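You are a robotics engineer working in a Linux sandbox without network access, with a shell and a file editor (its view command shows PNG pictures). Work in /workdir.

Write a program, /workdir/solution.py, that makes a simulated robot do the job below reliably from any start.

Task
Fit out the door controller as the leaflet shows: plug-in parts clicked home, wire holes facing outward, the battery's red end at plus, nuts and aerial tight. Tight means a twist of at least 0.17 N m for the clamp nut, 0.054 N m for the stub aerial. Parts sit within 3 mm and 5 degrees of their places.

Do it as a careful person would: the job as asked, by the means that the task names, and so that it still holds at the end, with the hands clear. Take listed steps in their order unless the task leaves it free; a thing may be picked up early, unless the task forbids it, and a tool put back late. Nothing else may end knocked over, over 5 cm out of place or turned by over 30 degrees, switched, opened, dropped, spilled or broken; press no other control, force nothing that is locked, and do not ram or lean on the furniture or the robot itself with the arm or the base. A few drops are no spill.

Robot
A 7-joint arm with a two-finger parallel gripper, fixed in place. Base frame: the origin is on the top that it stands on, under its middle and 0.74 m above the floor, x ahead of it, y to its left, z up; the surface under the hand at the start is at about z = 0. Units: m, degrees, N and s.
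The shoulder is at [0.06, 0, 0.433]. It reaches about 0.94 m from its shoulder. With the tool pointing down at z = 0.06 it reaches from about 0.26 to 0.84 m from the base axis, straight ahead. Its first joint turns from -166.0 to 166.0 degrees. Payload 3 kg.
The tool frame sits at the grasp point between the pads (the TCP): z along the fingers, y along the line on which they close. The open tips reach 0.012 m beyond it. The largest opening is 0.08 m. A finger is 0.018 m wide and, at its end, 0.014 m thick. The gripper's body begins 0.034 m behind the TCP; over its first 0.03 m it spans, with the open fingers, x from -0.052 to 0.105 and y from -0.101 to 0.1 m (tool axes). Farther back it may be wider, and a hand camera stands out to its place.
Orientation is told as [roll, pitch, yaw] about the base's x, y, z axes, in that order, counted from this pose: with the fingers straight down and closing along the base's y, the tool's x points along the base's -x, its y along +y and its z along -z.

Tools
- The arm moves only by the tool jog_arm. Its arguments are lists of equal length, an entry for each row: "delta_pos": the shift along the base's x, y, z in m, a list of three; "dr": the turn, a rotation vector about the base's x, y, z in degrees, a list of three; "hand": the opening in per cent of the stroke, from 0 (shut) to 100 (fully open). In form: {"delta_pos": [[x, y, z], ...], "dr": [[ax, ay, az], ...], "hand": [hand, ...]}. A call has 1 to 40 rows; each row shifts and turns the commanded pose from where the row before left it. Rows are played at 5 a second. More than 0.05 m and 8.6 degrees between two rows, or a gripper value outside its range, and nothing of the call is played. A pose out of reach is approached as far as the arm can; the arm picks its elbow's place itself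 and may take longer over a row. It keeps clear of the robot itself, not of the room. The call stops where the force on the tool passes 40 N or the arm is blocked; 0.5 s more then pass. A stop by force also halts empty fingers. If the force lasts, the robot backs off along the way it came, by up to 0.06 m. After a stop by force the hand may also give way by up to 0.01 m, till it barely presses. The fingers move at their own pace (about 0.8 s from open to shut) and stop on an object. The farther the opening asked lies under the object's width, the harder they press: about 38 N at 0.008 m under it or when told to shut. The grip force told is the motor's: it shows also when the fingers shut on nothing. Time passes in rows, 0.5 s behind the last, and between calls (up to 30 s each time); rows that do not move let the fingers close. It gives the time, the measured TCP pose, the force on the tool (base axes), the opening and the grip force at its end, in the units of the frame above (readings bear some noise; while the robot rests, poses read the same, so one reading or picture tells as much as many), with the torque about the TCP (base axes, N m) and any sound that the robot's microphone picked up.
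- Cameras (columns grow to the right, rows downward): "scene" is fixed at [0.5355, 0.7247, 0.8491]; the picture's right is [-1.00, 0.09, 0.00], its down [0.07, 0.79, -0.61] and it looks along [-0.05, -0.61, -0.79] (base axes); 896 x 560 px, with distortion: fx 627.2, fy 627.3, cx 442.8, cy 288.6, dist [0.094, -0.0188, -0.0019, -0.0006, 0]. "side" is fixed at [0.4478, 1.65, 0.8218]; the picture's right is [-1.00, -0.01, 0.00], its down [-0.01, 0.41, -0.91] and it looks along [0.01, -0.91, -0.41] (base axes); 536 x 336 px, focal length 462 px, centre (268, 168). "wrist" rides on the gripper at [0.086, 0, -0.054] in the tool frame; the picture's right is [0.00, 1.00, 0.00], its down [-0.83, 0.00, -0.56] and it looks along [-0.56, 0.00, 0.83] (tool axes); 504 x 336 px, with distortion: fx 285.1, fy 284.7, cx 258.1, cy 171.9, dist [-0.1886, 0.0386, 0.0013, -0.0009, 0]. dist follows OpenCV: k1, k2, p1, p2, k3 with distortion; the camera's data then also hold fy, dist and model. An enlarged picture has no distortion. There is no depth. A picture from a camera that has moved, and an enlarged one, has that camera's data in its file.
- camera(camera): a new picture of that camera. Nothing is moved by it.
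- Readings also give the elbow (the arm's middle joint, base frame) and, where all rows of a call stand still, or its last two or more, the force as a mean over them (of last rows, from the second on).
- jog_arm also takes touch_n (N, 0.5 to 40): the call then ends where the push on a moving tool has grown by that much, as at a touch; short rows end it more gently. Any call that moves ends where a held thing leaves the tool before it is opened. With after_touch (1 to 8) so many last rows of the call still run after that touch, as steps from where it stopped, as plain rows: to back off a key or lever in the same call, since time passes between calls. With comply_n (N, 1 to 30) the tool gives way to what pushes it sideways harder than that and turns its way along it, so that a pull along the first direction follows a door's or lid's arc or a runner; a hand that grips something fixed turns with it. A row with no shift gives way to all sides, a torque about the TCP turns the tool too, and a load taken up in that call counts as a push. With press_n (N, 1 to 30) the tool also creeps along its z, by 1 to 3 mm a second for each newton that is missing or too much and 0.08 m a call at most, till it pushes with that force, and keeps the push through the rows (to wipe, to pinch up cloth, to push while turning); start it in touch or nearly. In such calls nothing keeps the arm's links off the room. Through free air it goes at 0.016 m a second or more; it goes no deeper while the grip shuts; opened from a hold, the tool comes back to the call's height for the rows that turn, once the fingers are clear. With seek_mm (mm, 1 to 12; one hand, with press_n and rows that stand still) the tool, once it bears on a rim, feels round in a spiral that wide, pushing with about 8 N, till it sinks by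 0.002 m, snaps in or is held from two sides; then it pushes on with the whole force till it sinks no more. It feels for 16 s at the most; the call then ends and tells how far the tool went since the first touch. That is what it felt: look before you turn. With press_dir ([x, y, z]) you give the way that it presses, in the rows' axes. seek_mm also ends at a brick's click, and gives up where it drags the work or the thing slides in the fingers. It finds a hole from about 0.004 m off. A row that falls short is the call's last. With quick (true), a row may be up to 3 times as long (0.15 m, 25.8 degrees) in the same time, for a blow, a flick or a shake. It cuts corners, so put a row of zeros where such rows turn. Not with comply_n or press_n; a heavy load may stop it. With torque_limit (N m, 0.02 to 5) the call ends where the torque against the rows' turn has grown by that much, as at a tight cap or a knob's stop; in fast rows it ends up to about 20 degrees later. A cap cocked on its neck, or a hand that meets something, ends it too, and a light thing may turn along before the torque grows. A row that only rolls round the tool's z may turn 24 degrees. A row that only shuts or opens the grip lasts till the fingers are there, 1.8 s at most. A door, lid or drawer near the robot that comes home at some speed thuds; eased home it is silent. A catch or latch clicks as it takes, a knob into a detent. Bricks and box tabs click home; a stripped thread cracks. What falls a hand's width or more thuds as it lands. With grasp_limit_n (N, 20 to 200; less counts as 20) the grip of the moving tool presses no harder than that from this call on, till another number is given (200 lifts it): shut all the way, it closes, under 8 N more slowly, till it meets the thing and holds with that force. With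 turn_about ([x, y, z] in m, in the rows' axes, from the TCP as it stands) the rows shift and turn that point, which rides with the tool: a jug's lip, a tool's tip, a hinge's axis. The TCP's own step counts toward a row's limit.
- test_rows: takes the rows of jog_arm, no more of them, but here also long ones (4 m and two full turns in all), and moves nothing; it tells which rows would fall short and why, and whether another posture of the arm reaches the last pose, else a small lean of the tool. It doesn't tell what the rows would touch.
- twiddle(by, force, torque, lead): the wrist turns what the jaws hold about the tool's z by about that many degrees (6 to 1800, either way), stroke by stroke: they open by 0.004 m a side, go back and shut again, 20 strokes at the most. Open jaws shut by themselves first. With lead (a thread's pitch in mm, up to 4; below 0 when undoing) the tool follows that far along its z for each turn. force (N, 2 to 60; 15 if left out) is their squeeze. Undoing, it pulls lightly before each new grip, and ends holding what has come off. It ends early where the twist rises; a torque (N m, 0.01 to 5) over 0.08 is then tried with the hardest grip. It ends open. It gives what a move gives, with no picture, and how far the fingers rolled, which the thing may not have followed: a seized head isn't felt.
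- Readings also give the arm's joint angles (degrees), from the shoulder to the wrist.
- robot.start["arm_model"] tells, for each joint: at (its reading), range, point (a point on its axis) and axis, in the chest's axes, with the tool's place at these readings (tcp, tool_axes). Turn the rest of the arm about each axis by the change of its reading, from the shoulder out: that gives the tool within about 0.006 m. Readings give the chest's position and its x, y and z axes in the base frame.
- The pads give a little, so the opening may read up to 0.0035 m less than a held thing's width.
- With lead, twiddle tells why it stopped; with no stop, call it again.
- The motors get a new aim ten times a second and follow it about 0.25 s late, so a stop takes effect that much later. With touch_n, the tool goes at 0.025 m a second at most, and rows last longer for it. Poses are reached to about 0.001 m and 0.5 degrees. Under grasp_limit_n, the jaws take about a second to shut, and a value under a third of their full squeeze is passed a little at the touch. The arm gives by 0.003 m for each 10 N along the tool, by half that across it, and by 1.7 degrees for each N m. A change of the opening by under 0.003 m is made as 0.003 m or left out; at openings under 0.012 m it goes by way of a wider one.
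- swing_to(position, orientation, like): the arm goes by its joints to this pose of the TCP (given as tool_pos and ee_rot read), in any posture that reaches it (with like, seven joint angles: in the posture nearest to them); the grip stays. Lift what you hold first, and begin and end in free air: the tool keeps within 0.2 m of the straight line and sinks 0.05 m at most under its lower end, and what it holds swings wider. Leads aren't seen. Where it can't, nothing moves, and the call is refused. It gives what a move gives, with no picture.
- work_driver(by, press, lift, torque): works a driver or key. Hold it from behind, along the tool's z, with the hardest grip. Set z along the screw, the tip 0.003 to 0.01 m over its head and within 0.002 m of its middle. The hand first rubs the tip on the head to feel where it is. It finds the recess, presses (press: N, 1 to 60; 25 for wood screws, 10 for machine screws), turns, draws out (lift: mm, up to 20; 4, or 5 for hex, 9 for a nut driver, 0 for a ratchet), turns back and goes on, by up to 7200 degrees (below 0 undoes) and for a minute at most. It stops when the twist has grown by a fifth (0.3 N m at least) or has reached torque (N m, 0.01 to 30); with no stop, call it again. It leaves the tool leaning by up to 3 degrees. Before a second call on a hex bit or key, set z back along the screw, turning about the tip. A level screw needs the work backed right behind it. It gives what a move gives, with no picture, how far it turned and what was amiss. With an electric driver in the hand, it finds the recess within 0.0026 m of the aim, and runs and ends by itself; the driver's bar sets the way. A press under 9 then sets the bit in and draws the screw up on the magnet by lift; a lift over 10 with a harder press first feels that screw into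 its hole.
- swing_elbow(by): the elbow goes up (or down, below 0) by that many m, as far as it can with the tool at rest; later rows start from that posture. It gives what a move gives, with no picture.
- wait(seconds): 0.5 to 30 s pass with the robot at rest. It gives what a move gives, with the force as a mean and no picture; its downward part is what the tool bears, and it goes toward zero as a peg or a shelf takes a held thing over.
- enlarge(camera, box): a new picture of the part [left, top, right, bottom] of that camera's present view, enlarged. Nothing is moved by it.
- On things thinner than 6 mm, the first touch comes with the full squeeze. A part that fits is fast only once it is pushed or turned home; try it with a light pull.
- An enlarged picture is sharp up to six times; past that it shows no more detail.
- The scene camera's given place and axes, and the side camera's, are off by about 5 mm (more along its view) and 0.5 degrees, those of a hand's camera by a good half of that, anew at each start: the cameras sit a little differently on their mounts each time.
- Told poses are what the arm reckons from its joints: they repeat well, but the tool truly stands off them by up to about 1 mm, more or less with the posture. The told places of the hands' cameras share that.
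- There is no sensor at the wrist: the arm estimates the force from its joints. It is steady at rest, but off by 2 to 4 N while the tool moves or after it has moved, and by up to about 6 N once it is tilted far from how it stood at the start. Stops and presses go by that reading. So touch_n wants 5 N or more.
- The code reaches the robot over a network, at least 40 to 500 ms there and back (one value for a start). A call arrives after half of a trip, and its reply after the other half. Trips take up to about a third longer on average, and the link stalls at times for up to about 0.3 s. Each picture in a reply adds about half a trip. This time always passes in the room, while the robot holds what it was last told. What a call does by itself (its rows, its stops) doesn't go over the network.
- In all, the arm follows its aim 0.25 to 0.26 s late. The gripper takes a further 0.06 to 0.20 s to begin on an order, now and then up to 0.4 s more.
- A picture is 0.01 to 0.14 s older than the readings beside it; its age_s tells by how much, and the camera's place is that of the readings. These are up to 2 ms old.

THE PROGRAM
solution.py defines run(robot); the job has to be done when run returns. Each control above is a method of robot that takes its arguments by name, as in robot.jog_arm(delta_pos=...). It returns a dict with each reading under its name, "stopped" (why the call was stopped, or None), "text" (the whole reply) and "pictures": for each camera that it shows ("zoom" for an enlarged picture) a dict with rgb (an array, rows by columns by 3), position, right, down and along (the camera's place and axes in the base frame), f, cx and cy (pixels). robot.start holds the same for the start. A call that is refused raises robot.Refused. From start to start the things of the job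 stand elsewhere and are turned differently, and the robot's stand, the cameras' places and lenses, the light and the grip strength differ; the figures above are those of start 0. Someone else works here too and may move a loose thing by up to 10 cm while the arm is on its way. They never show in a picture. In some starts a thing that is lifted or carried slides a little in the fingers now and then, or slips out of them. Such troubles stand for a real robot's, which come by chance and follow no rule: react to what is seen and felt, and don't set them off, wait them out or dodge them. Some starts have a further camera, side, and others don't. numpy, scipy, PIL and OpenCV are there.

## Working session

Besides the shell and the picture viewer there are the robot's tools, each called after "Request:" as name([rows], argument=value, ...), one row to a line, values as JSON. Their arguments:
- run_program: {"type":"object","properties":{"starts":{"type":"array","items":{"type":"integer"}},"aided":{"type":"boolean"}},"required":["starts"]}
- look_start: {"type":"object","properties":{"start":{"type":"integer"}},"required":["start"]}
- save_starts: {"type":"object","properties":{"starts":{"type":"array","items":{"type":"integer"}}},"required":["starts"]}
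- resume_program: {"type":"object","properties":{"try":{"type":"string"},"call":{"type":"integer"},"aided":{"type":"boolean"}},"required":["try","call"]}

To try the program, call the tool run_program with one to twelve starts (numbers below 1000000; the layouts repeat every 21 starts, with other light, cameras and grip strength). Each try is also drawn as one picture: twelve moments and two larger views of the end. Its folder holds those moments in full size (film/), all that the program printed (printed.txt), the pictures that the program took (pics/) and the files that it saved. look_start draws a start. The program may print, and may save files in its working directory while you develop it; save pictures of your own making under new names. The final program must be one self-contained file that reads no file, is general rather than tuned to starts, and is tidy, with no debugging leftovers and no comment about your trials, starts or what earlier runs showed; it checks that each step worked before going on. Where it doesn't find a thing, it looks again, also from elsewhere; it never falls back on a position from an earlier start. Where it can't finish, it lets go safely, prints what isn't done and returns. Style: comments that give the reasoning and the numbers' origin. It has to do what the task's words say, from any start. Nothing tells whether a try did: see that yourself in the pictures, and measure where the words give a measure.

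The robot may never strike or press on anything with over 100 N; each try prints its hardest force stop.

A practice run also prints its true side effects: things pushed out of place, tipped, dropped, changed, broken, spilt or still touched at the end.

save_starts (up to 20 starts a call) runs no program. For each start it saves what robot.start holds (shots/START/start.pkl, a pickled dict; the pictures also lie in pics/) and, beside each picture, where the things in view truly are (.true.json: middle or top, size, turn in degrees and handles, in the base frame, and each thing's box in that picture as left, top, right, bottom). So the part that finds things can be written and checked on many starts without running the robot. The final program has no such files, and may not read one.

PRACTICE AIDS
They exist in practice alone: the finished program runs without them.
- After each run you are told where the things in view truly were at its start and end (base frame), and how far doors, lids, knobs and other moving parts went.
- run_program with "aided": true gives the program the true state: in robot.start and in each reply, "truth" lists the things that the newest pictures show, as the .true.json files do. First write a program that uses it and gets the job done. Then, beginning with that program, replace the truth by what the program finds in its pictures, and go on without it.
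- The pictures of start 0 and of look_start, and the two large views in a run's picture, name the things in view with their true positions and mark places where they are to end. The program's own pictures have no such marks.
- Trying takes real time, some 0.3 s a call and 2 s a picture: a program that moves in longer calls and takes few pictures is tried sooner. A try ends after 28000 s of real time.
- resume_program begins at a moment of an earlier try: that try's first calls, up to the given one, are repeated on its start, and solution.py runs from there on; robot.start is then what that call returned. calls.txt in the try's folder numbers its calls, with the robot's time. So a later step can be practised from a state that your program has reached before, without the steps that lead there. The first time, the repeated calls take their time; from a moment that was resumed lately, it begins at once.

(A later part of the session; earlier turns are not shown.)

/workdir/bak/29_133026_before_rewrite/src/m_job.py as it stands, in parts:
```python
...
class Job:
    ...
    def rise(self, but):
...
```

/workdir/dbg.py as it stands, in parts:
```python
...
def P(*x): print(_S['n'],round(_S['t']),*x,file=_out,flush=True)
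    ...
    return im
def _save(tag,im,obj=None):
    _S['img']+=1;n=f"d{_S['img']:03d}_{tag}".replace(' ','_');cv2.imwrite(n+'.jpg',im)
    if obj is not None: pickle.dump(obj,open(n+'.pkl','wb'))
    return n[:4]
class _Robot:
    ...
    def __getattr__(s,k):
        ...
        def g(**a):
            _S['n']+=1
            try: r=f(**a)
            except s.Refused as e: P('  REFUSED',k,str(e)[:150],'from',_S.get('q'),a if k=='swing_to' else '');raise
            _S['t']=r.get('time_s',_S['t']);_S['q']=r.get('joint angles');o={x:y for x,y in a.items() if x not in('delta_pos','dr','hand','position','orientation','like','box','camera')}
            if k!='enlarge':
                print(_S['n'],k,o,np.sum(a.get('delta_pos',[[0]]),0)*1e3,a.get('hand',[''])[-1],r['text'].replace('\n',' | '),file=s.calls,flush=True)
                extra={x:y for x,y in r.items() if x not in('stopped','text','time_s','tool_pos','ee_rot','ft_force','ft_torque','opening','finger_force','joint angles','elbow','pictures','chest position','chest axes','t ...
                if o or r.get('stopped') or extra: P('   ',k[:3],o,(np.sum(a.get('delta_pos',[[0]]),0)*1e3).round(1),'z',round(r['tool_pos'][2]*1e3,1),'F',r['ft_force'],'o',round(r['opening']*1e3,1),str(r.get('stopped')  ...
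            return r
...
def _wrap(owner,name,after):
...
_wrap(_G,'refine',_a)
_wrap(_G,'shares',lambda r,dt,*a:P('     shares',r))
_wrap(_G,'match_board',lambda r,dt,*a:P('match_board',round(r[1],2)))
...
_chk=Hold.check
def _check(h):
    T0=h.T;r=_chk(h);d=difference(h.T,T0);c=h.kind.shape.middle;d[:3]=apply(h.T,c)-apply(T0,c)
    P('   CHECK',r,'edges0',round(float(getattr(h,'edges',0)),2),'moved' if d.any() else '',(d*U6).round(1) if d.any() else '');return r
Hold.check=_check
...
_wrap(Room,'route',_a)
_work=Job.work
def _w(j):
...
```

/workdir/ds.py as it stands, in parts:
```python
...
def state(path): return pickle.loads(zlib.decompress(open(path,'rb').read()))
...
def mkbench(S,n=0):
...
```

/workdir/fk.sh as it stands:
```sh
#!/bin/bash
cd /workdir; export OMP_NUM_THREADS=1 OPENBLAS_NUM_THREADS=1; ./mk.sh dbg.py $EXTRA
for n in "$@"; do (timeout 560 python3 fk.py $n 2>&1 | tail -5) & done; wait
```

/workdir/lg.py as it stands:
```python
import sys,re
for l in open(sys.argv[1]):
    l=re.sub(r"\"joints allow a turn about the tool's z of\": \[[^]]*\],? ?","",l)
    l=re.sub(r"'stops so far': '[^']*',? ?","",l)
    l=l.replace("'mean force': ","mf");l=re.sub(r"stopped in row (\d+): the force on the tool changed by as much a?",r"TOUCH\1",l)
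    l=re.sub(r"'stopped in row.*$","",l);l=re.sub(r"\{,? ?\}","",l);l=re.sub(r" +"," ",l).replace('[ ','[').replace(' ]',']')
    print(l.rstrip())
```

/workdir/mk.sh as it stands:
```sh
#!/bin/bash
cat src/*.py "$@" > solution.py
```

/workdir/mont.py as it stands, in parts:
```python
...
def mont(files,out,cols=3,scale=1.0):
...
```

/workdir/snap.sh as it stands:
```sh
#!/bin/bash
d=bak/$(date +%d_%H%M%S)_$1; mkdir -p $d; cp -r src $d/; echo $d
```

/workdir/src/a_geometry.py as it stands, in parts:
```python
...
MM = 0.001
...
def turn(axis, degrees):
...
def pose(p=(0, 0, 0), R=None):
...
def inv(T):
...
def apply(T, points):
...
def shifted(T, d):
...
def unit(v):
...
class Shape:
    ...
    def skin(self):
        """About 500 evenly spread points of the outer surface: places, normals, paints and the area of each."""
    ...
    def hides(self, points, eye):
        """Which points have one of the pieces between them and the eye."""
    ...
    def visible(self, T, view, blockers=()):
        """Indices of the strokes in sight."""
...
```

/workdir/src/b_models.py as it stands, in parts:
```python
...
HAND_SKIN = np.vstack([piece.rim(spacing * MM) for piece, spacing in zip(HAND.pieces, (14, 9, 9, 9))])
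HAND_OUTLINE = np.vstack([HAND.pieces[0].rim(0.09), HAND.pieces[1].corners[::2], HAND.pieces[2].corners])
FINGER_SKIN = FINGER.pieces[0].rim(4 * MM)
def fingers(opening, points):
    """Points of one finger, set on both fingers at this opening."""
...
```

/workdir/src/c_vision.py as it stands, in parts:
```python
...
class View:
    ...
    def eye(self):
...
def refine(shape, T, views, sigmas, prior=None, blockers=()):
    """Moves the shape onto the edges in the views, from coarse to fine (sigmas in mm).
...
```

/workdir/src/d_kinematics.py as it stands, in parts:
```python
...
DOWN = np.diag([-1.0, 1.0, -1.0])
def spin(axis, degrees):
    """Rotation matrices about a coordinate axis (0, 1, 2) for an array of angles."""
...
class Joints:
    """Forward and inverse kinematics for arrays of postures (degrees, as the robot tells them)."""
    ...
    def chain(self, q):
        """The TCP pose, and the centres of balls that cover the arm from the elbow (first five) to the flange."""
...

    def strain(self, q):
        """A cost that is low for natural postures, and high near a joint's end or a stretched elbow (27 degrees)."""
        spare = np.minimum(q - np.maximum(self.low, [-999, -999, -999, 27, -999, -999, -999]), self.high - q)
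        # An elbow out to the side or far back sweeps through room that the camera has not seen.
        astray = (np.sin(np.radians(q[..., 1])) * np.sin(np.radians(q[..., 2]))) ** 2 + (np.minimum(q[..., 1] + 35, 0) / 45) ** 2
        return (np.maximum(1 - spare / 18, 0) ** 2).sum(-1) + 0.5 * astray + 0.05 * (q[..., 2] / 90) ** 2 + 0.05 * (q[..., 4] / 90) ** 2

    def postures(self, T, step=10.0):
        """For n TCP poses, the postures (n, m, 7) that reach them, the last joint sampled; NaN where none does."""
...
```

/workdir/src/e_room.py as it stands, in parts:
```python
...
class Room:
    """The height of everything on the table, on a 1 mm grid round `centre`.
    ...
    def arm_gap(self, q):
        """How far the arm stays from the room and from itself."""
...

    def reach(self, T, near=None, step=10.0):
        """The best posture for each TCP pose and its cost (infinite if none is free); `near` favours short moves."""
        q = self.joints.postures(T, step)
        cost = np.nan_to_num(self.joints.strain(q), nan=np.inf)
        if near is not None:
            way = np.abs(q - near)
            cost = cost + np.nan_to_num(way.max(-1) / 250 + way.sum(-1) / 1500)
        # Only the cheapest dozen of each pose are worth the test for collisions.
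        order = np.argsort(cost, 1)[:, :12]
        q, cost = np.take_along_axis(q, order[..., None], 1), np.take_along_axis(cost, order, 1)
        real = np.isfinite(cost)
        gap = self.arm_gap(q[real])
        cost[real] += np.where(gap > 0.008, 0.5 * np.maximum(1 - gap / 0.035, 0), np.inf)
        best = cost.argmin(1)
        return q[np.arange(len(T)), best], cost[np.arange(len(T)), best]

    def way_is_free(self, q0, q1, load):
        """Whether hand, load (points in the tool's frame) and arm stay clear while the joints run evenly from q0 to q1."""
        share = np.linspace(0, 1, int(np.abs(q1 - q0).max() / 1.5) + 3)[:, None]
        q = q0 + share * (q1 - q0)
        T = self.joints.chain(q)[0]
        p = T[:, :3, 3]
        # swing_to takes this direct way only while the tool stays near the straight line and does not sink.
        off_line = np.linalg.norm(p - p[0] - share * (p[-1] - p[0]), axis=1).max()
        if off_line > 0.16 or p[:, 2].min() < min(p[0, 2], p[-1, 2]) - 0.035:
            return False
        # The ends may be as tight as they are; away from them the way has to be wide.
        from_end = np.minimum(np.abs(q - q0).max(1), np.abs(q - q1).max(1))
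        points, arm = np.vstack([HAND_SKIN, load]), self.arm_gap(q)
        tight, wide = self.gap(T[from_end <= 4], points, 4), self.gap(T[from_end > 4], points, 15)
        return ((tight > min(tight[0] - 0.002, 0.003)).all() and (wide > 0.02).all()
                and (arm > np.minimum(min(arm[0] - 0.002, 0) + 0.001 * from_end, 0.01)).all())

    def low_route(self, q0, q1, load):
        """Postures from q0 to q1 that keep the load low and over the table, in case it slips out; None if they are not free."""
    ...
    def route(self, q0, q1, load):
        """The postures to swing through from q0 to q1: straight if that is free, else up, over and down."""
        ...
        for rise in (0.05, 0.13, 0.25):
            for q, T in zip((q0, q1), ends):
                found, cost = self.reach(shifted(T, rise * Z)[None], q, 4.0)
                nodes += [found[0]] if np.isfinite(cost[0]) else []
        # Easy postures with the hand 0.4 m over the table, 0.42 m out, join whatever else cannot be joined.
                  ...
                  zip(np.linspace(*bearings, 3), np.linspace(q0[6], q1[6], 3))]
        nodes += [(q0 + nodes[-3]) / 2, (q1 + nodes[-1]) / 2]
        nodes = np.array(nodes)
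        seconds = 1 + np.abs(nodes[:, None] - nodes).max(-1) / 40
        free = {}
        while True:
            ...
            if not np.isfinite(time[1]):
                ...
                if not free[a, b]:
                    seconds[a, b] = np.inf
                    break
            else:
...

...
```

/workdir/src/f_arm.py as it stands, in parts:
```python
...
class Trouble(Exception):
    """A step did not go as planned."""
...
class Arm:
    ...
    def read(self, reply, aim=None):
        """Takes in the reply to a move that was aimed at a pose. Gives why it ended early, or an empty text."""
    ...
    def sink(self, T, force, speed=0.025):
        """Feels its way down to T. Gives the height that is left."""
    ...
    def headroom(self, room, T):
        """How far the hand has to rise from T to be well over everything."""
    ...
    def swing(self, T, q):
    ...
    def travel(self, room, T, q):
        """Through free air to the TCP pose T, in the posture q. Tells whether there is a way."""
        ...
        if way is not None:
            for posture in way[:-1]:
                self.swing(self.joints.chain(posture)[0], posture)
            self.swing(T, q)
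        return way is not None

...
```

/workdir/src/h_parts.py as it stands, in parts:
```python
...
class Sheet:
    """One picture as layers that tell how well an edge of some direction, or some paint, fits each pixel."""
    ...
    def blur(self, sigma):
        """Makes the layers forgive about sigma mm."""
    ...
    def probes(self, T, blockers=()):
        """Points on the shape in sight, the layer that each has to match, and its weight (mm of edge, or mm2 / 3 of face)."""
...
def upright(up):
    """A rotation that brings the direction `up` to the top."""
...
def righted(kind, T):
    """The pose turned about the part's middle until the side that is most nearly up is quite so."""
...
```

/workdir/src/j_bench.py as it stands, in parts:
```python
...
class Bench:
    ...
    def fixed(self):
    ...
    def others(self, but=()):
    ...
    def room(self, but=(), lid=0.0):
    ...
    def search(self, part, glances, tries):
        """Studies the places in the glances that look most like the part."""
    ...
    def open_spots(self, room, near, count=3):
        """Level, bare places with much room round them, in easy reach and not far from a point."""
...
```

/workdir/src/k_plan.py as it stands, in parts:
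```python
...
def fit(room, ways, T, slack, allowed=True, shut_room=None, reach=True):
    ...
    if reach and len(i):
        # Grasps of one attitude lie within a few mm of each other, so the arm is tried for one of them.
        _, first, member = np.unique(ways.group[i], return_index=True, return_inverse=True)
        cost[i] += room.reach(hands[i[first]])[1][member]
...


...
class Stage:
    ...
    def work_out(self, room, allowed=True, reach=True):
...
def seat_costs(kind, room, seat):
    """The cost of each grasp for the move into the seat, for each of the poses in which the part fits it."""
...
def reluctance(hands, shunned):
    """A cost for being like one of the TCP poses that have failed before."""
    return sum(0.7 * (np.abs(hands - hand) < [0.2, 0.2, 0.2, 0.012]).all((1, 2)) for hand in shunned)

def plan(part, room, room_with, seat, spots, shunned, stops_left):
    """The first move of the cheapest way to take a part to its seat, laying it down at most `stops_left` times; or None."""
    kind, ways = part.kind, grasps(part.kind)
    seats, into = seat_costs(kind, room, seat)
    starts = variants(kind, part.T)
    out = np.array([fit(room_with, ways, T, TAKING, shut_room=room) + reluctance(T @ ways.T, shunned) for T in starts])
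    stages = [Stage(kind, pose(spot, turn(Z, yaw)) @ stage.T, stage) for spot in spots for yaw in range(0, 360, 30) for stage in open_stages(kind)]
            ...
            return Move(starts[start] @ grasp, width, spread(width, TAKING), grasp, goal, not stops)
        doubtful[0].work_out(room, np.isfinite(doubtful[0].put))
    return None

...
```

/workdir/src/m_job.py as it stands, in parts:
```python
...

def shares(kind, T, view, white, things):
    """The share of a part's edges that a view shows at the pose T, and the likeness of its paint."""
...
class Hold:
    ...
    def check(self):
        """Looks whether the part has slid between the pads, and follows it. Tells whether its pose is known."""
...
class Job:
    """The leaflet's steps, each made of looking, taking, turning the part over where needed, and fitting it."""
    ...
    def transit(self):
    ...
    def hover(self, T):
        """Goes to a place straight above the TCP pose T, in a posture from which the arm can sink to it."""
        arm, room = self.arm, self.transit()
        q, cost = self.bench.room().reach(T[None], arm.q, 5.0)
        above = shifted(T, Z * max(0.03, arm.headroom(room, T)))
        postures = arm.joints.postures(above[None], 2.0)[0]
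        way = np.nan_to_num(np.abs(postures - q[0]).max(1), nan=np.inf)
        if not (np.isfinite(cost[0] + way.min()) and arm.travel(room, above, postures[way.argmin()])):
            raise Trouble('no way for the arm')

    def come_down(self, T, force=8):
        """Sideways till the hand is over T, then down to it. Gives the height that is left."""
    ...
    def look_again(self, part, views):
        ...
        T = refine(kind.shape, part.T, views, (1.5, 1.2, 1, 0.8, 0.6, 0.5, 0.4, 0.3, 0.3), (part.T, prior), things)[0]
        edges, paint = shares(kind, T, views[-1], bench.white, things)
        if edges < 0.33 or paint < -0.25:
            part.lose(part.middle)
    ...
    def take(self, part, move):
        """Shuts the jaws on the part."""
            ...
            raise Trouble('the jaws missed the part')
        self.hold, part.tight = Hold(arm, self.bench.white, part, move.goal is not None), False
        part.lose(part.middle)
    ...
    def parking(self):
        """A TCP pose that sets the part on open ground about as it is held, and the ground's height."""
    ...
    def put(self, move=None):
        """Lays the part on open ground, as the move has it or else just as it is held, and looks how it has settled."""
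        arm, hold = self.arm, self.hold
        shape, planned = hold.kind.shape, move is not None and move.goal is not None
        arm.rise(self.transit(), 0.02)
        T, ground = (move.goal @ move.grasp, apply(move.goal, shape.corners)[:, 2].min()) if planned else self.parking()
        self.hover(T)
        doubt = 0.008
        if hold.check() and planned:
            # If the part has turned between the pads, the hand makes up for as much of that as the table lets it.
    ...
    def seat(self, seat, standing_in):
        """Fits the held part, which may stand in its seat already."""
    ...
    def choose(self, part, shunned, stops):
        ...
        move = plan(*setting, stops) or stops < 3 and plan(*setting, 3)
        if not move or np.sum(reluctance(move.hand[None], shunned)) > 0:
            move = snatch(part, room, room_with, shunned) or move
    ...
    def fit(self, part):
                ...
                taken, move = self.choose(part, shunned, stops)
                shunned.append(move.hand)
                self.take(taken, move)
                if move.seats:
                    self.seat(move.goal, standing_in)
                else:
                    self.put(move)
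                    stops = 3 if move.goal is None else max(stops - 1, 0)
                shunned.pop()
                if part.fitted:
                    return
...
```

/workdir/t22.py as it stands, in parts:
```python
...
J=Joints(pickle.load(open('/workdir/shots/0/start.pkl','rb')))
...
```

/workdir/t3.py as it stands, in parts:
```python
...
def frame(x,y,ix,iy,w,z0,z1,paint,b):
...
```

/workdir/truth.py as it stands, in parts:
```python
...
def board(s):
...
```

```bash
cd /workdir && python3 - <<'EOF'
def sub(f,a,b):
    s=open(f).read();assert a in s,(f,a);open(f,'w').write(s.replace(a,b))
s=open('src/e_room.py').read()
old=s[s.index("    def reach(self"):s.index("    def way_is_free")]
new='''    def postures(self, T, near, step):
        """Postures for each TCP pose, and their costs (infinite if not free); `near` favours short moves."""
        q = self.joints.postures(T, step)
        cost = np.nan_to_num(self.joints.strain(q), nan=np.inf)
        if near is not None:
            way = np.abs(q - near)
            cost = cost + np.nan_to_num(way.max(-1) / 250 + way.sum(-1) / 1500)
        # Where there are many poses, only the cheapest dozen of each are worth the test for collisions.
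        order = np.argsort(cost, 1)[:, :max(12, 600 // max(len(T), 1))]
        q, cost = np.take_along_axis(q, order[..., None], 1), np.take_along_axis(cost, order, 1)
        real = np.isfinite(cost)
        gap = self.arm_gap(q[real])
        cost[real] += np.where(gap > 0.008, 0.5 * np.maximum(1 - gap / 0.035, 0), np.inf)
        return q, cost

    def reach(self, T, near=None, step=10.0):
        """The best posture for each TCP pose, and its cost."""
        q, cost = self.postures(T, near, step)
        best = cost.argmin(1)
        return q[np.arange(len(T)), best], cost[np.arange(len(T)), best]

    def approach(self, T, height, near):
        """Up to three unlike postures, the best first, at a height over the TCP pose T, from which the arm can sink to it."""
        (low, high), cost = self.postures(np.array([T, shifted(T, Z * height)]), near, 3.0)
        change = np.nan_to_num(np.abs(high[:, None] - low).max(-1), nan=np.inf)
        total, found = cost[1] + np.where(change < 15 + 250 * height, cost[0] + change / 40, np.inf).min(1), []
        while len(found) < 3 and np.isfinite(total.min()):
            found.append(high[total.argmin()])
            total[np.abs(high - found[-1]).max(1) < 30] = np.inf
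        return found

'''
s=s.replace(old,new);open('src/e_room.py','w').write(s)
s=open('src/m_job.py').read()
old=s[s.index("        arm, room = self.arm, self.transit()\n        q, cost = self.bench.room().reach(T[None]"):s.index("    def come_down")]
new='''        arm, room = self.arm, self.transit()
        height = max(0.03, arm.headroom(room, T))
        if not any(arm.travel(room, shifted(T, Z * height), q) for q in self.bench.room().approach(T, height, arm.q)):
            raise Trouble('no way for the arm')

'''
s=s.replace(old,new);open('src/m_job.py','w').write(s)
sub('src/m_job.py',"""                shunned.append(move.hand)
                self.take(taken, move)
                if move.seats:
                    self.seat(move.goal, standing_in)
                else:
                    self.put(move)
                    stops = 3 if move.goal is None else max(stops - 1, 0)
                shunned.pop()
""","""                # The hand's pose counts as one to shun until the step at it has worked.
                shunned.append(move.hand)
                self.take(taken, move)
                if move.goal is None:
                    self.put()
                    shunned, stops = [], 3
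                    continue
                shunned[-1] = move.goal @ move.grasp
                if move.seats:
                    self.seat(move.goal, standing_in)
                else:
                    self.put(move)
                    stops = max(stops - 1, 0)
                shunned.pop()
""")
sub('src/m_job.py',"""        shape, planned = hold.kind.shape, move is not None and move.goal is not None
        arm.rise(self.transit(), 0.02)
        T, ground = (move.goal @ move.grasp, apply(move.goal, shape.corners)[:, 2].min()) if planned else self.parking()
        self.hover(T)
        doubt = 0.008
        if hold.check() and planned:""","""        shape = hold.kind.shape
        arm.rise(self.transit(), 0.02)
        T, ground = (move.goal @ move.grasp, apply(move.goal, shape.corners)[:, 2].min()) if move else self.parking()
        self.hover(T)
        doubt = 0.008
        if move and hold.check():""")
sub('src/m_job.py',"np.sum(reluctance(move.hand[None], shunned)) > 0:","reluctance(move.hand[None], shunned)[0] > 1:")
sub('src/k_plan.py',"    return sum(0.7 * (np.abs(hands - hand) < [0.2, 0.2, 0.2, 0.012]).all((1, 2)) for hand in shunned)",
 "    return sum((0.7 * (np.abs(hands - hand) < [0.2, 0.2, 0.2, 0.012]).all((1, 2)) for hand in shunned), np.zeros(len(hands)))")
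sub('src/k_plan.py',"""    seats, into = seat_costs(kind, room, seat)
""","""    seats, into = seat_costs(kind, room, seat)
    into += [reluctance(T @ ways.T, shunned) for T in seats]
""")
sub('src/k_plan.py',"""        doubtful[0].work_out(room, np.isfinite(doubtful[0].put))
""","""        stage = doubtful[0].work_out(room, np.isfinite(doubtful[0].put))
        stage.put += reluctance(stage.T @ ways.T, shunned)
""")
sub('src/d_kinematics.py',"return (np.maximum(1 - spare / 18, 0) ** 2).sum(-1) + 0.5","return (np.maximum(1 - spare / 18, 0) ** 2 + np.maximum(1 - spare / 5, 0)).sum(-1) + 0.5")
EOF
grep -n "def fit" -A32 src/m_job.py | tail -40; (./fk.sh 2 5 > tmp/fk.out 2>&1 &) ; sleep 500; cat tmp/fk.out
```

```text
67-            self.T, self.seen = seen @ inv(self.seen) @ self.T, seen
68-        return edges > 0.3
69-
70-
71-class Job:
72-    """The leaflet's steps, each made of looking, taking, turning the part over where needed, and fitting it."""
--
320:    def fit(self, part):
321-        """Brings one part to its seat, whatever happens to it on the way."""
322-        bench, shunned, stops = self.bench, [], 3
323-        for _ in range(16):
324-            try:
325-                if part.T is None and not bench.find_again(part):
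326-                    return
327-                beside, above, angle = bench.off_seat(part)
328-                standing_in = beside < 0.0025 and above < part.entry - MM and angle < 7
329-                if standing_in and abs(above) < 0.002 and (part.tight or part.kind.fixing == 'lay' and angle < 3):
330-                    part.T, part.fitted = bench.board @ part.seat, True
331-                    return
332-                taken, move = self.choose(part, shunned, stops)
333-                # The hand's pose counts as one to shun until the step at it has worked.
334-                shunned.append(move.hand)
335-                self.take(taken, move)
336-                if move.goal is None:
337-                    self.put()
338-                    shunned, stops = [], 3
339-                    continue
340-                shunned[-1] = move.goal @ move.grasp
341-                if move.seats:
342-                    self.seat(move.goal, standing_in)
343-                else:
344-                    self.put(move)
345-                    stops = max(stops - 1, 0)
346-                shunned.pop()
347-                if part.fitted:
348-                    return
349-            except (Trouble, self.arm.robot.Refused) as trouble:
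350-                print(f'{part.kind.name}: {trouble}')
351-                self.recover(trouble)
352-                stops = 3
blue plug: the part is not where it was
green plug: no way for the arm
green plug: no way for the arm
All parts are fitted.
833 267 1213 []
All parts are fitted.
910 280 1318 []
```

```bash
cd /workdir && ./snap.sh approach >/dev/null; for n in 2 5; do echo == $n; python3 lg.py tmp/fk$n/out.txt | grep -B5 "TROUBLE in" | cut -c1-150 | head -40; done; python3 -c "
from mont import mont
import glob,re
L=open('tmp/fk2/out.txt').read().split('\n')
i=[k for k,l in enumerate(L) if 'not where it was' in l][0]
d=[re.search(r'd\d\d\d',l).group() for l in L[i-6:i] if 'look_again' in l]
mont([glob.glob('tmp/fk2/'+x+'*jpg')[0] for x in d],'v/m1.png',2)"
```

```text
== 2
233 259 jog {'touch_n': 32} [0. 0. 52.] z 68.7 F [0, 0, 0] o 19.0
233 259 low_route 5 0.0
239 267 fit d045 [-0. 1.1 0.3 6.2 0. -0.]
239 267 shares [0.76 0.75]
239 267 CHECK True edges0 0.76 moved [-0.3 0. -1.2 -0. -6.2 -0.]
239 267 TROUBLE in line_up the part has slid too far between the pads
239 267 TROUBLE in seat the part has slid too far between the pads
--
365 434 look_again d073 [-0.1 -0. 0.2 0.3 -0.1 -0.3]
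365 434 shares [0.88 0.86]
367 437 jog {'touch_n': 7} [0. 0. -38.3] z 30.1 F [0, 0, 0] o 30.5
368 438 look_again d074 [-0.1 0.1 0.1 0.1 -0.1 0.1]
368 438 shares [0.3 0.]
368 438 TROUBLE in take the part is not where it was
--
382 452 look_again d076 [-0.1 0. 0.2 0.3 -0.1 -0.1]
382 452 shares [0.89 0.88]
384 455 jog {'touch_n': 7} [0. 0. -41.] z 30.1 F [0, 0, 0] o 30.5
385 456 look_again d077 [-0.1 0.1 0.1 0.1 -0.1 0.1]
385 456 shares [0.3 0.]
385 456 TROUBLE in take the part is not where it was
--
476 576 PUSH 24 left 0.0 clicked True
476 576 ENTERED at [0. 0. 0.] off [0. 0. 0.]
478 578 jog {'touch_n': 32} [0. 0. 22.1] z 65.7 F [0, 0, 0] o 21.2
478 578 FITTED blue plug cpu 188 real 193
478 578 PLAN green plug up [-0.21 0.85 -0.48] width 30.0 38 at [0. 9.8 15.6] lean 19 (-15, 'stage [454. -94.] up [0. 1. 0.]') 3.2
479 579 TROUBLE in take no way for the arm
480 581 jog {'touch_n': 32} [0. 0. 20.] z 85.7 F [0, 0, 0] o 38.0
480 581 RECOVERED from no way for the arm
480 581 PLAN green plug up [-0.21 0.85 -0.48] width 30.0 38 at [0. 9.8 15.6] lean -19 (15, 'stage [454. -94.] up [0. 1. 0.]') 1.0
481 582 TROUBLE in take no way for the arm
== 5
```

View /workdir/v/m1.png

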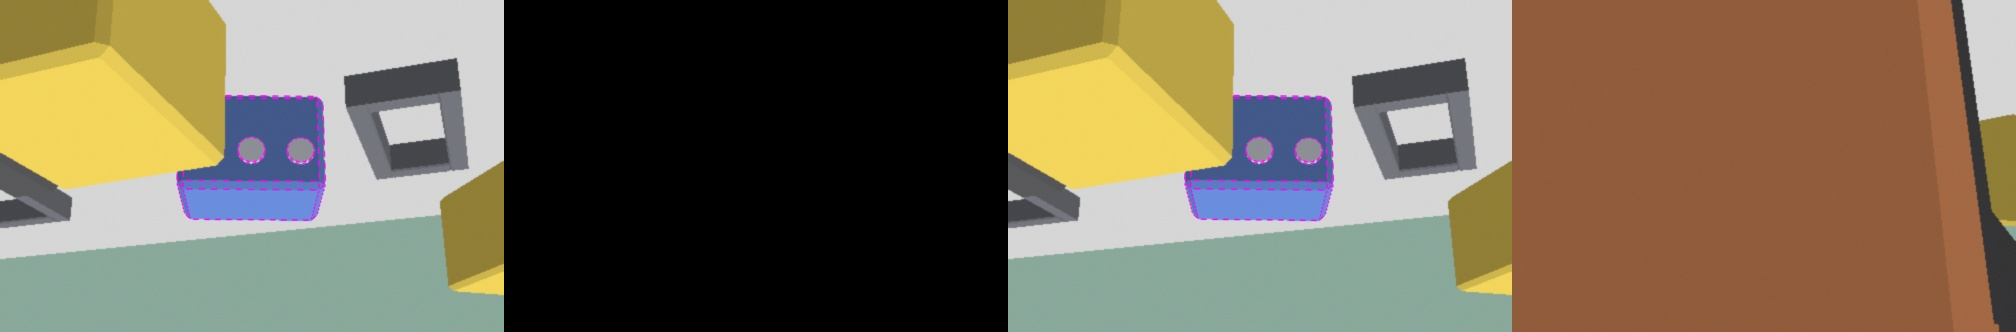

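```bash
cd /workdir && python3 - <<'EOF'
def sub(f,a,b):
    s=open(f).read();assert a in s,(f,a);open(f,'w').write(s.replace(a,b))
s=open('src/m_job.py').read()
old=s[s.index("def shares(kind"):s.index("class Job:")]
new='''def judge(kind, T, view, white, things):
    """A function that tells for poses near T the share of a part's edges that a view shows, and the likeness of its paint."""
    sheet = Sheet(view, white, things, kind.shape, apply(T, kind.shape.middle))
    sheet.blur(0.4)
    return lambda U: sheet.shares(sheet.probes(U, things), U)


class Hold:
    """A part between the pads, and its pose T in the tool's frame.

    One picture tells little about the distance from the camera, so T comes from where the part lay when it was
    taken. Later pictures are only compared with the first one, to see whether it has slid since.
    """

    def __init__(self, bench, part, squarely):
        arm = self.arm = bench.arm
        self.bench, self.part, self.kind, self.width, self.seen = bench, part, part.kind, arm.opening, None
        shape, lay = self.kind.shape, inv(arm.T) @ part.T
        # Shutting has turned the part's faces to the pads and centred it between them.
        across = pose(R=upright(Y))
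        self.T = inv(across) @ righted(self.kind, across @ lay)
        self.T[1, 3] -= apply(self.T, shape.middle)[1]
        arm.load = np.vstack([apply(T, np.vstack([shape.corners[::3], shape.skin[0][::5]])) for T in (lay, self.T)])
        if squarely:
            view = self.photo()
            self.T = self.fit(view, self.T, (0.3, 0.3, 0.3, 0.7, 0.7, 0.7), (1, 0.8, 0.6, 0.4, 0.3, 0.3))
            self.seen = self.fit(view, self.T, (1, 0.3, 1, 1, 2, 1), (0.6, 0.4, 0.3, 0.25, 0.2, 0.2))

    @property
    def grasp(self):
        return inv(self.T)

    @property
    def things(self):
        return self.bench.fixed() + self.bench.others([self.part])

    def photo(self):
        return self.arm.photo(apply(self.arm.T @ self.T, self.kind.shape.middle), self.kind.shape.radius + 0.008)

    def fit(self, view, T, doubt=(2, 0.3, 2, 1, 6, 1), sigmas=(1.5, 1.2, 1, 0.8, 0.6, 0.4, 0.3, 0.25, 0.2, 0.2)):
        """doubt is in mm and degrees, in the tool's axes: the pads fix the part across the jaws, along them it can slide and turn."""
        tool = self.arm.T
        axes = np.kron(np.eye(2), tool[:3, :3])
        prior = axes @ np.diag((np.array(doubt) * np.repeat([MM, np.pi / 180], 3)) ** -2.0) @ axes.T
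        return inv(tool) @ refine(self.kind.shape, tool @ T, [view], sigmas, (tool @ T, prior), self.things)[0]

    def check(self):
        """Looks whether the part has slid between the pads, and follows it. Tells whether its pose is known."""
        if self.seen is None:
            return False
        view, tool = self.photo(), self.arm.T
        shares = judge(self.kind, tool @ self.seen, view, self.bench.white, self.things)
        edges = shares(tool @ self.seen)[0]
        # A part that sits still shows 0.6 of its edges or more. It slides the way of gravity, or turns between the pads.
        down = unit(-tool[2, :3] * [1, 0, 1])
        starts = itertools.product((0, 3, 6), (0, -12, 12)) if edges < 0.6 else [(0, 0)]
        tries = [self.fit(view, pose(down * slid * MM, turn(Y, angle)) @ self.seen) for slid, angle in starts]
        better = [shares(tool @ T)[0] for T in tries]
        # Other light alone moves the fit by up to 1 mm, from one edge of a bevel to the other, but gains little by it.
        if max(better) > edges + 0.12:
            seen, edges = tries[np.argmax(better)], max(better)
            self.T, self.seen = seen @ inv(self.seen) @ self.T, seen
        return edges >= 0.3


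'''
s=s.replace(old,new);open('src/m_job.py','w').write(s)
sub('src/m_job.py',"""        edges, paint = shares(kind, T, views[-1], bench.white, things)
        if edges < 0.33 or paint < -0.25:""","""        edges, paint = judge(kind, T, views[-1], bench.white, things)(T)
        # A low camera may have a neighbour in its way.
        in_sight = len(kind.shape.visible(T, views[-1], things)) > 0.5 * len(kind.shape.visible(T, views[-1]))
        if in_sight and (edges < 0.33 or paint < -0.25):""")
sub('src/m_job.py',"Hold(arm, self.bench.white, part, move.goal is not None)","Hold(self.bench, part, move.goal is not None)")
s=open('dbg.py').read()
s=s.replace("_wrap(_G,'shares',lambda r,dt,*a:P('     shares',r))","""_judge=judge
def judge(*a):
    f=_judge(*a)
    def g(U): r=f(U);_S.setdefault('sh',[]).append(r);return r
    return g
_wrap(Job,'look_again',lambda *a:P('     shares',_S.pop('sh')[-1]))""")
s=s.replace("T0=h.T;r=_chk(h);","T0=h.T;_S['sh']=[];r=_chk(h);").replace("'edges0',round(float(getattr(h,'edges',0)),2)","np.array([x[0] for x in _S.pop('sh')])")
s=s.replace("def _save(tag,im,obj=None):","""def _truth(r):
    t=r.get('truth')
    if t and _S.get('kind'):
        t=t['things'] if isinstance(t,dict) else t
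        key=_S['kind'].split()
        for x in t:
            if key[0] in x['name'] and key[-1] in x['name']: print(_S['n'],x['name'],x.get('centre'),x.get('yaw'),x.get('tilt'),x.get('foot_top_z'),'tcp',r['tool_pos'],file=_S.setdefault('tf',None) or _S.__setitem__('tf',open('truth.txt','w')) or _S['tf'],flush=True)
def _save(tag,im,obj=None):""")
s=s.replace("            if k!='enlarge':\n","            if k=='enlarge': _truth(r)\n            else:\n")
s=s.replace("_work=Job.work","""_fit=Job.fit
def _f(j,p): _S['kind']=p.kind.name;return _fit(j,p)
Job.fit=_f
_work=Job.work""")
open('dbg.py','w').write(s)
EOF
./fk.sh 2 8; for n in 2 8; do grep -h CHECK tmp/fk$n/out.txt | grep moved; done
```

```text
green plug: no way for the arm
All parts are fitted.
726 239 1066 []
blue plug: no way for the arm
blue plug: no way for the arm
All parts are fitted.
879 269 1285 []
```

```bash
cd /workdir && for n in 2 8; do python3 lg.py tmp/fk$n/out.txt | grep -B3 "TROUBLE in take" | cut -c1-150; done; cat > t23.py <<'EOF'
from ds import *
for n,i in((2,4),(8,3)):
    b=mkbench(state(f'tmp/fk{n}/state{i-1:02d}.pkz'));part=b.parts[i];room=b.room([part]);seat=b.board@part.seat
    m=plan(part,room,b.room(),seat,b.open_spots(room,seat[:3,3]),[],3)
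    print(m.hand.round(3));q,c=b.room().reach(m.hand[None]);print(q.round(),c,b.room().arm_gap(q))
    for up in(0,.03,.06,.09):
        U=shifted(m.hand,Z*up)[None];q2,c2=b.room().reach(U,q[0],2.);print('     ',up,q2[0].round(),c2.round(2),b.room().arm_gap(q2),b.transit().arm_gap(q2))
    h=0.024-b.transit().gap(m.hand[None],np.vstack([HAND_SKIN,fingers(m.opening,FINGER_SKIN)]),15)[0];print(h,b.room().approach(m.hand,h,q[0]))
EOF
OMP_NUM_THREADS=1 python3 t23.py; ls tmp/fk*/noroute*
```

```text
384 455 jog {'touch_n': 32} [0. 0. 22.1] z 65.7 F [0, 0, 0] o 21.2
384 455 FITTED blue plug cpu 164 real 166
384 455 PLAN green plug up [-0.18 0.85 -0.49] width 30.0 38 at [0. 14.3 15.6] lean 18 (-15, 'stage [454. -94.] up [0. 1. 0.]') 3.5
385 456 TROUBLE in take no way for the arm
308 361 jog {'touch_n': 32} [0. 0. 28.7] z 72.1 F [0, 0, 0] o 21.3
308 361 FITTED grey plug cpu 145 real 149
308 361 PLAN blue plug up [-0.04 0.74 -0.68] width 22.5 30 at [0. 11.1 11.8] lean 8 (50, 'stage [459. -48.] up [0. 1. 0.]') 3.9
309 362 TROUBLE in take no way for the arm
310 364 jog {'touch_n': 32} [0. 0. 20.] z 92.1 F [0, 0, 0] o 30.5
310 364 RECOVERED from no way for the arm
310 364 PLAN blue plug up [-0.04 0.74 -0.68] width 22.5 30 at [0. 11.1 11.8] lean 8 (50, 'stage [459. -48.] up [0. 1. 0.]') 1.8
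311 364 TROUBLE in take no way for the arm
[[-0.943  0.177 -0.281  0.768]
 [ 0.219  0.968 -0.126 -0.203]
 [ 0.249 -0.18  -0.951  0.026]
 [ 0.     0.     0.     1.   ]]
[[nan nan nan nan nan nan nan]] [inf] [nan]
      0 [nan nan nan nan nan nan nan] [inf] [nan] [nan]
      0.03 [-12.  86.  -5.  31.  -6.  78.   1.] [0.91] [0.04468597] [0.04468597]
      0.06 [-14.  77.   1.  42. -12.  75.   3.] [0.03] [0.04702037] [0.04702037]
      0.09 [-14.  72.   1.  47. -12.  76.   3.] [0.] [0.04702037] [0.04702037]
0.04571724885632819 []
[[ 0.933 -0.343  0.109  0.816]
 [-0.336 -0.938 -0.083 -0.276]
 [ 0.13   0.041 -0.991  0.023]
 [ 0.     0.     0.     1.   ]]
[[nan nan nan nan nan nan nan]] [inf] [nan]
      0 [nan nan nan nan nan nan nan] [inf] [nan] [nan]
      0.03 [ -18.   84.   -3.   39.    1.   50. -179.] [0.12] [0.04468597] [0.04468597]
      0.06 [ -21.   77.    2.   47.   -6.   48. -177.] [0.] [0.04702037] [0.04702037]
      0.09 [ -21.   72.    2.   52.   -5.   49. -177.] [0.] [0.04702037] [0.04702037]
0.04345872448288098 []
tmp/fk2/noroute250.pkz
tmp/fk8/noroute185.pkz/workdir/src/e_room.py:66: RuntimeWarning: invalid value encountered in cast
  cell = ((balls[..., :2] - self.origin) / 0.01).astype(int).clip(0, self.CELLS // 10 - 1)
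```

```bash
cd /workdir && python3 - <<'EOF'
def sub(f,a,b):
    s=open(f).read();assert a in s,(f,a);open(f,'w').write(s.replace(a,b))
sub('src/k_plan.py',"""        # Grasps of one attitude lie within a few mm of each other, so the arm is tried for one of them.
""","""        # Grasps of one attitude lie within a few mm of each other, so the arm is tried for the farthest of them.
        i = i[np.argsort(-np.linalg.norm(hands[i, :3, 3] - room.joints.shoulder, axis=1))]
""")
EOF
OMP_NUM_THREADS=1 python3 t22.py; grep -h -A4 "NO ROUTE" tmp/fk2/out.txt tmp/fk8/out.txt | cut -c1-150
```

```text
tmp/fk2/noroute250.pkz lid 0.028 [ 55.  82. -41. 150.  39. -11. -94.] [-26.  49.   1. 105.   5.  28.  68.] [[0.37, -0.264, 0.078], [0.626, -0.256, 0.065]] gap [0.027 0.024] [0.024 0.024] arm [0.027 0.054]
   0.05 [  56.   75.  -45.  155.   41.  -11. -101.] [0.31] (np.True_, np.True_)
   0.13 [  64.   67.  -55.  160.   53.   -7. -121.] [0.54] (np.True_, np.True_)
   0.25 [  83.   76.  -77.  164.   67.   16. -145.] [1.02] (np.True_, np.True_)
   0.05 [-24.  42.  -0. 108.   6.  32.  67.] [0.04] (np.True_, np.True_)
   0.13 [-23.  32.  -2. 110.   7.  39.  67.] [0.1] (np.True_, np.True_)
   0.25 [-30.  20.   5. 109.   2.  52.  71.] [0.16] (np.True_, np.True_)
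None
tmp/fk8/noroute185.pkz lid 0.028 [-46.  49.  32. 120.  68.  23.  32.] [ 45.  56. -37. 152.  64. -13.  47.] [[0.602, -0.07, 0.068], [0.382, -0.215, 0.113]] gap [0.024 0.053] [0.024 0.023] arm [0.068 0.068]
   0.05 [-41.  39.  27. 124.  72.  29.  35.] [0.14] (np.True_, np.True_)
   0.13 [-34.  25.  19. 129.  72.  37.  43.] [0.2] (np.True_, np.True_)
   0.25 [-47.   9.  31. 132.  62.  45.  59.] [0.27] (np.True_, np.True_)
   0.05 [ 58.  53. -49. 157.  62.  -5.  47.] [0.31] (np.True_, np.True_)
   0.13 [ 80.  58. -72. 163.  61.  12.  43.] [0.73] (np.True_, np.True_)
   0.25 [ 93.  81. -96. 162.  60.  43.  31.] [1.07] (np.True_, np.True_)
None
250 278    NO ROUTE 250 [ 54.59  82.13 -40.85 149.51  39.25 -11.19 -94.  ] [ -2.74  52.34 -21.76 102.54  38.62  34.02  47.  ]
250 278    NO ROUTE 250 [ 54.59  82.13 -40.85 149.51  39.25 -11.19 -94.  ] [-26.12  48.7    1.5  104.69   4.54  27.78  68.  ]
253 286    look_again d048 [-0.   0.1 -0.   0.   0.  -0.4]
253 286      shares [0.71 0.22]
255 290     jog {'touch_n': 7} [  0.    0.  -40.7] z 23.8 F [0, 0, 0] o 45.5  
256 290    look_again d049 [ 0.   0.   0.1 -0.2  0.2 -0. ]
--
185 200    NO ROUTE 185 [-46.15  49.23  31.86 119.94  68.41  22.62  32.  ] [ 45.31  56.26 -36.88 151.95  63.68 -13.33  47.  ]
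185 200    low_route 5 0.0
191 209    fit d038 [-0.  -0.3  0.1  0.5  0.1 -0.1]
191 209    CHECK True [0.9  0.91]  
193 213     jog {'touch_n': 8} [  0.    0.  -57.5] z 55.7 F [0, 0, 0] o 19.0  
```

```bash
cd /workdir && python3 - <<'EOF'
def sub(f,a,b):
    s=open(f).read();assert a in s,(f,a);open(f,'w').write(s.replace(a,b))
sub('src/e_room.py',"""        p = T[:, :3, 3]
        # swing_to takes this direct way only while the tool stays near the straight line and does not sink.
        off_line = np.linalg.norm(p - p[0] - share * (p[-1] - p[0]), axis=1).max()
        if off_line > 0.16 or p[:, 2].min() < min(p[0, 2], p[-1, 2]) - 0.035:
            return False
""","")
sub('src/d_kinematics.py',"""    def strain(self, q):""","""    def legs(self, q0, q1):
        \"\"\"Postures that cut the even run of the joints from q0 to q1 into pieces which swing_to takes directly.\"\"\"
        share = np.linspace(0, 1, 17)[:, None]
        p = self.chain(q0 + share * (q1 - q0))[0][:, :3, 3]
        # It allows the tool 0.2 m off the straight line, and 0.05 m under its lower end.
        off_line = np.linalg.norm(p - p[0] - share * (p[-1] - p[0]), axis=1).max()
        if off_line < 0.14 and p[:, 2].min() > min(p[0, 2], p[-1, 2]) - 0.03 and np.abs(q1 - q0).max() < 130:
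            return [q1]
        return self.legs(q0, (q0 + q1) / 2) + self.legs((q0 + q1) / 2, q1)

    def strain(self, q):""")
sub('src/e_room.py',"""        nodes += [(q0 + nodes[-3]) / 2, (q1 + nodes[-1]) / 2]
        nodes = np.array(nodes)
""","""        # Postures strewn between the ends and those lead out of tight corners.
        rng = np.random.default_rng(0)
        share = rng.random((40, 7)) / 2 + rng.random((40, 1)) / 2
        strewn = np.vstack([q + share * (easy - q) for q, easy in ((q0, nodes[-3]), (q1, nodes[-1]))])
        gap = self.gap(self.joints.chain(strewn)[0], np.vstack([HAND_OUTLINE, load]), 15)
        nodes = np.vstack([nodes, strewn[(gap > 0.06) & (self.arm_gap(strewn) > 0.025)][::4]])
""")
sub('src/e_room.py',"""                    seconds[a, b] = np.inf
                    break""","""                    seconds[a, b] = np.inf
                    break""")
sub('src/f_arm.py',"""            for posture in way[:-1]:
                self.swing(self.joints.chain(posture)[0], posture)
""","""            for posture in [leg for ends in zip([self.q, *way], way) for leg in self.joints.legs(*ends)][:-1]:
                self.swing(self.joints.chain(posture)[0], posture)
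""")
EOF
time OMP_NUM_THREADS=1 python3 t22.py | grep -v "^   0"; cat > t24.py <<'EOF'
from ds import *
import time
b=mkbench(state('runs/012_start3/stock.pkz'));room=b.transit();rng=np.random.default_rng(1);J=room.joints
load=fingers(.03,FINGER_SKIN[::2]);Q=[]
while len(Q)<60:
    p=apply(b.board,[rng.uniform(-.4,.4),rng.uniform(-.2,.12),.03]);T=pose(p,spin(2,rng.uniform(0,360))@spin(1,rng.uniform(-45,60))@DOWN)
    h=.024-room.gap(T[None],np.vstack([HAND_SKIN,load]),15)[0]
    if h<.12: Q+=room.approach(T,h,None)[-1:]
out=[]
for a,c in zip(Q,Q[1:]):
    t=time.time();w=room.route(a,c,load);l=room.low_route(a,c,load)
    out.append((None if w is None else len(w),None if w is None else len([x for e in zip([a,*w],w) for x in J.legs(*e)]),None if l is None else len(l),round(time.time()-t,1)))
print(out)
EOF
OMP_NUM_THREADS=1 python3 t24.py
```

```text
tmp/fk2/noroute250.pkz lid 0.028 [ 55.  82. -41. 150.  39. -11. -94.] [-26.  49.   1. 105.   5.  28.  68.] [[0.37, -0.264, 0.078], [0.626, -0.256, 0.065]] gap [0.027 0.024] [0.024 0.024] arm [0.027 0.054]
[[  63.52317083   67.15365921  -54.7095127   160.1058977    53.42811567
    -6.9422111  -121.        ]
 [ -32.36221193  -15.            0.          140.            0.
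    55.          -13.        ]
 [ -26.11672497   48.70200355    1.4985066   104.69475007    4.54404343
    27.77923747   68.        ]]
tmp/fk8/noroute185.pkz lid 0.028 [-46.  49.  32. 120.  68.  23.  32.] [ 45.  56. -37. 152.  64. -13.  47.] [[0.602, -0.07, 0.068], [0.382, -0.215, 0.113]] gap [0.024 0.053] [0.024 0.023] arm [0.068 0.068]
[[  5.00239883   9.28132763 -21.54486434 143.90672041  35.30405156
   14.57038733  47.        ]
 [ 45.31058414  56.26213934 -36.88423566 151.94662601  63.68412553
  -13.32841287  47.        ]]
[(None, None, None, 0.3), (None, None, None, 0.4), (1, 2, None, 0.0), (3, 4, 9, 0.2), (2, 3, None, 0.2), (1, 2, None, 0.0), (2, 3, 7, 0.1), (2, 2, 6, 0.0), (2, 2, 6, 0.0), (1, 2, None, 0.0), (2, 3, None, 0.0), (3, 3, 8, 0.3), (4, 7, None, 0.3), (1, 2, None, 0.0), (None, None, None, 1.0), (None, None, None, 0.6), (2, 3, None, 0.0), (2, 2, None, 0.0), (3, 4, 5, 0.2), (1, 2, None, 0.0), (2, 2, None, 0.1), (None, None, None, 0.2), (None, None, None, 0.2), (2, 3, 7, 0.1), (1, 1, 5, 0.0), (2, 3, 7, 0.1), (2, 2, 4, 0.1), (2, 2, 2, 0.0), (2, 3, None, 0.2), (2, 5, None, 0.1), (3, 4, 7, 0.1), (None, None, None, 0.6), (None, None, None, 0.3), (2, 2, 6, 0.1), (2, 3, 9, 0.1), (3, 3, 5, 0.1), (2, 3, 8, 0.1), (1, 2, None, 0.0), (1, 2, None, 0.0), (1, 2, None, 0.1), (1, 2, 8, 0.1), (2, 3, 8, 0.2), (2, 3, 8, 0.1), (1, 2, 8, 0.0), (2, 3, 7, 0.0), (3, 3, None, 0.2), (3, 3, 7, 0.2), (2, 2, 7, 0.0), (2, 2, 5, 0.0), (3, 3, 4, 0.1), (2, 2, None, 0.1), (2, 3, 10, 0.2), (2, 3, 8, 0.1), (2, 3, 5, 0.0), (1, 2, 9, 0.0), (2, 3, 5, 0.0), (2, 3, 9, 0.1), (2, 3, 9, 0.1), (2, 2, 5, 0.1)]
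real	0m1.314s
user	0m1.231s
sys	0m0.068s
```

```bash
cd /workdir && ./fk.sh 1 12; ./snap.sh routes >/dev/null
./mk.sh dbg.py; free -m
```

```text
All parts are fitted.
748 241 1104 []
All parts are fitted.
806 256 1178 []
               total        used        free      shared  buff/cache   available
Mem:            3984         350        3205          13         663        3634
Swap:              0           0           0
```

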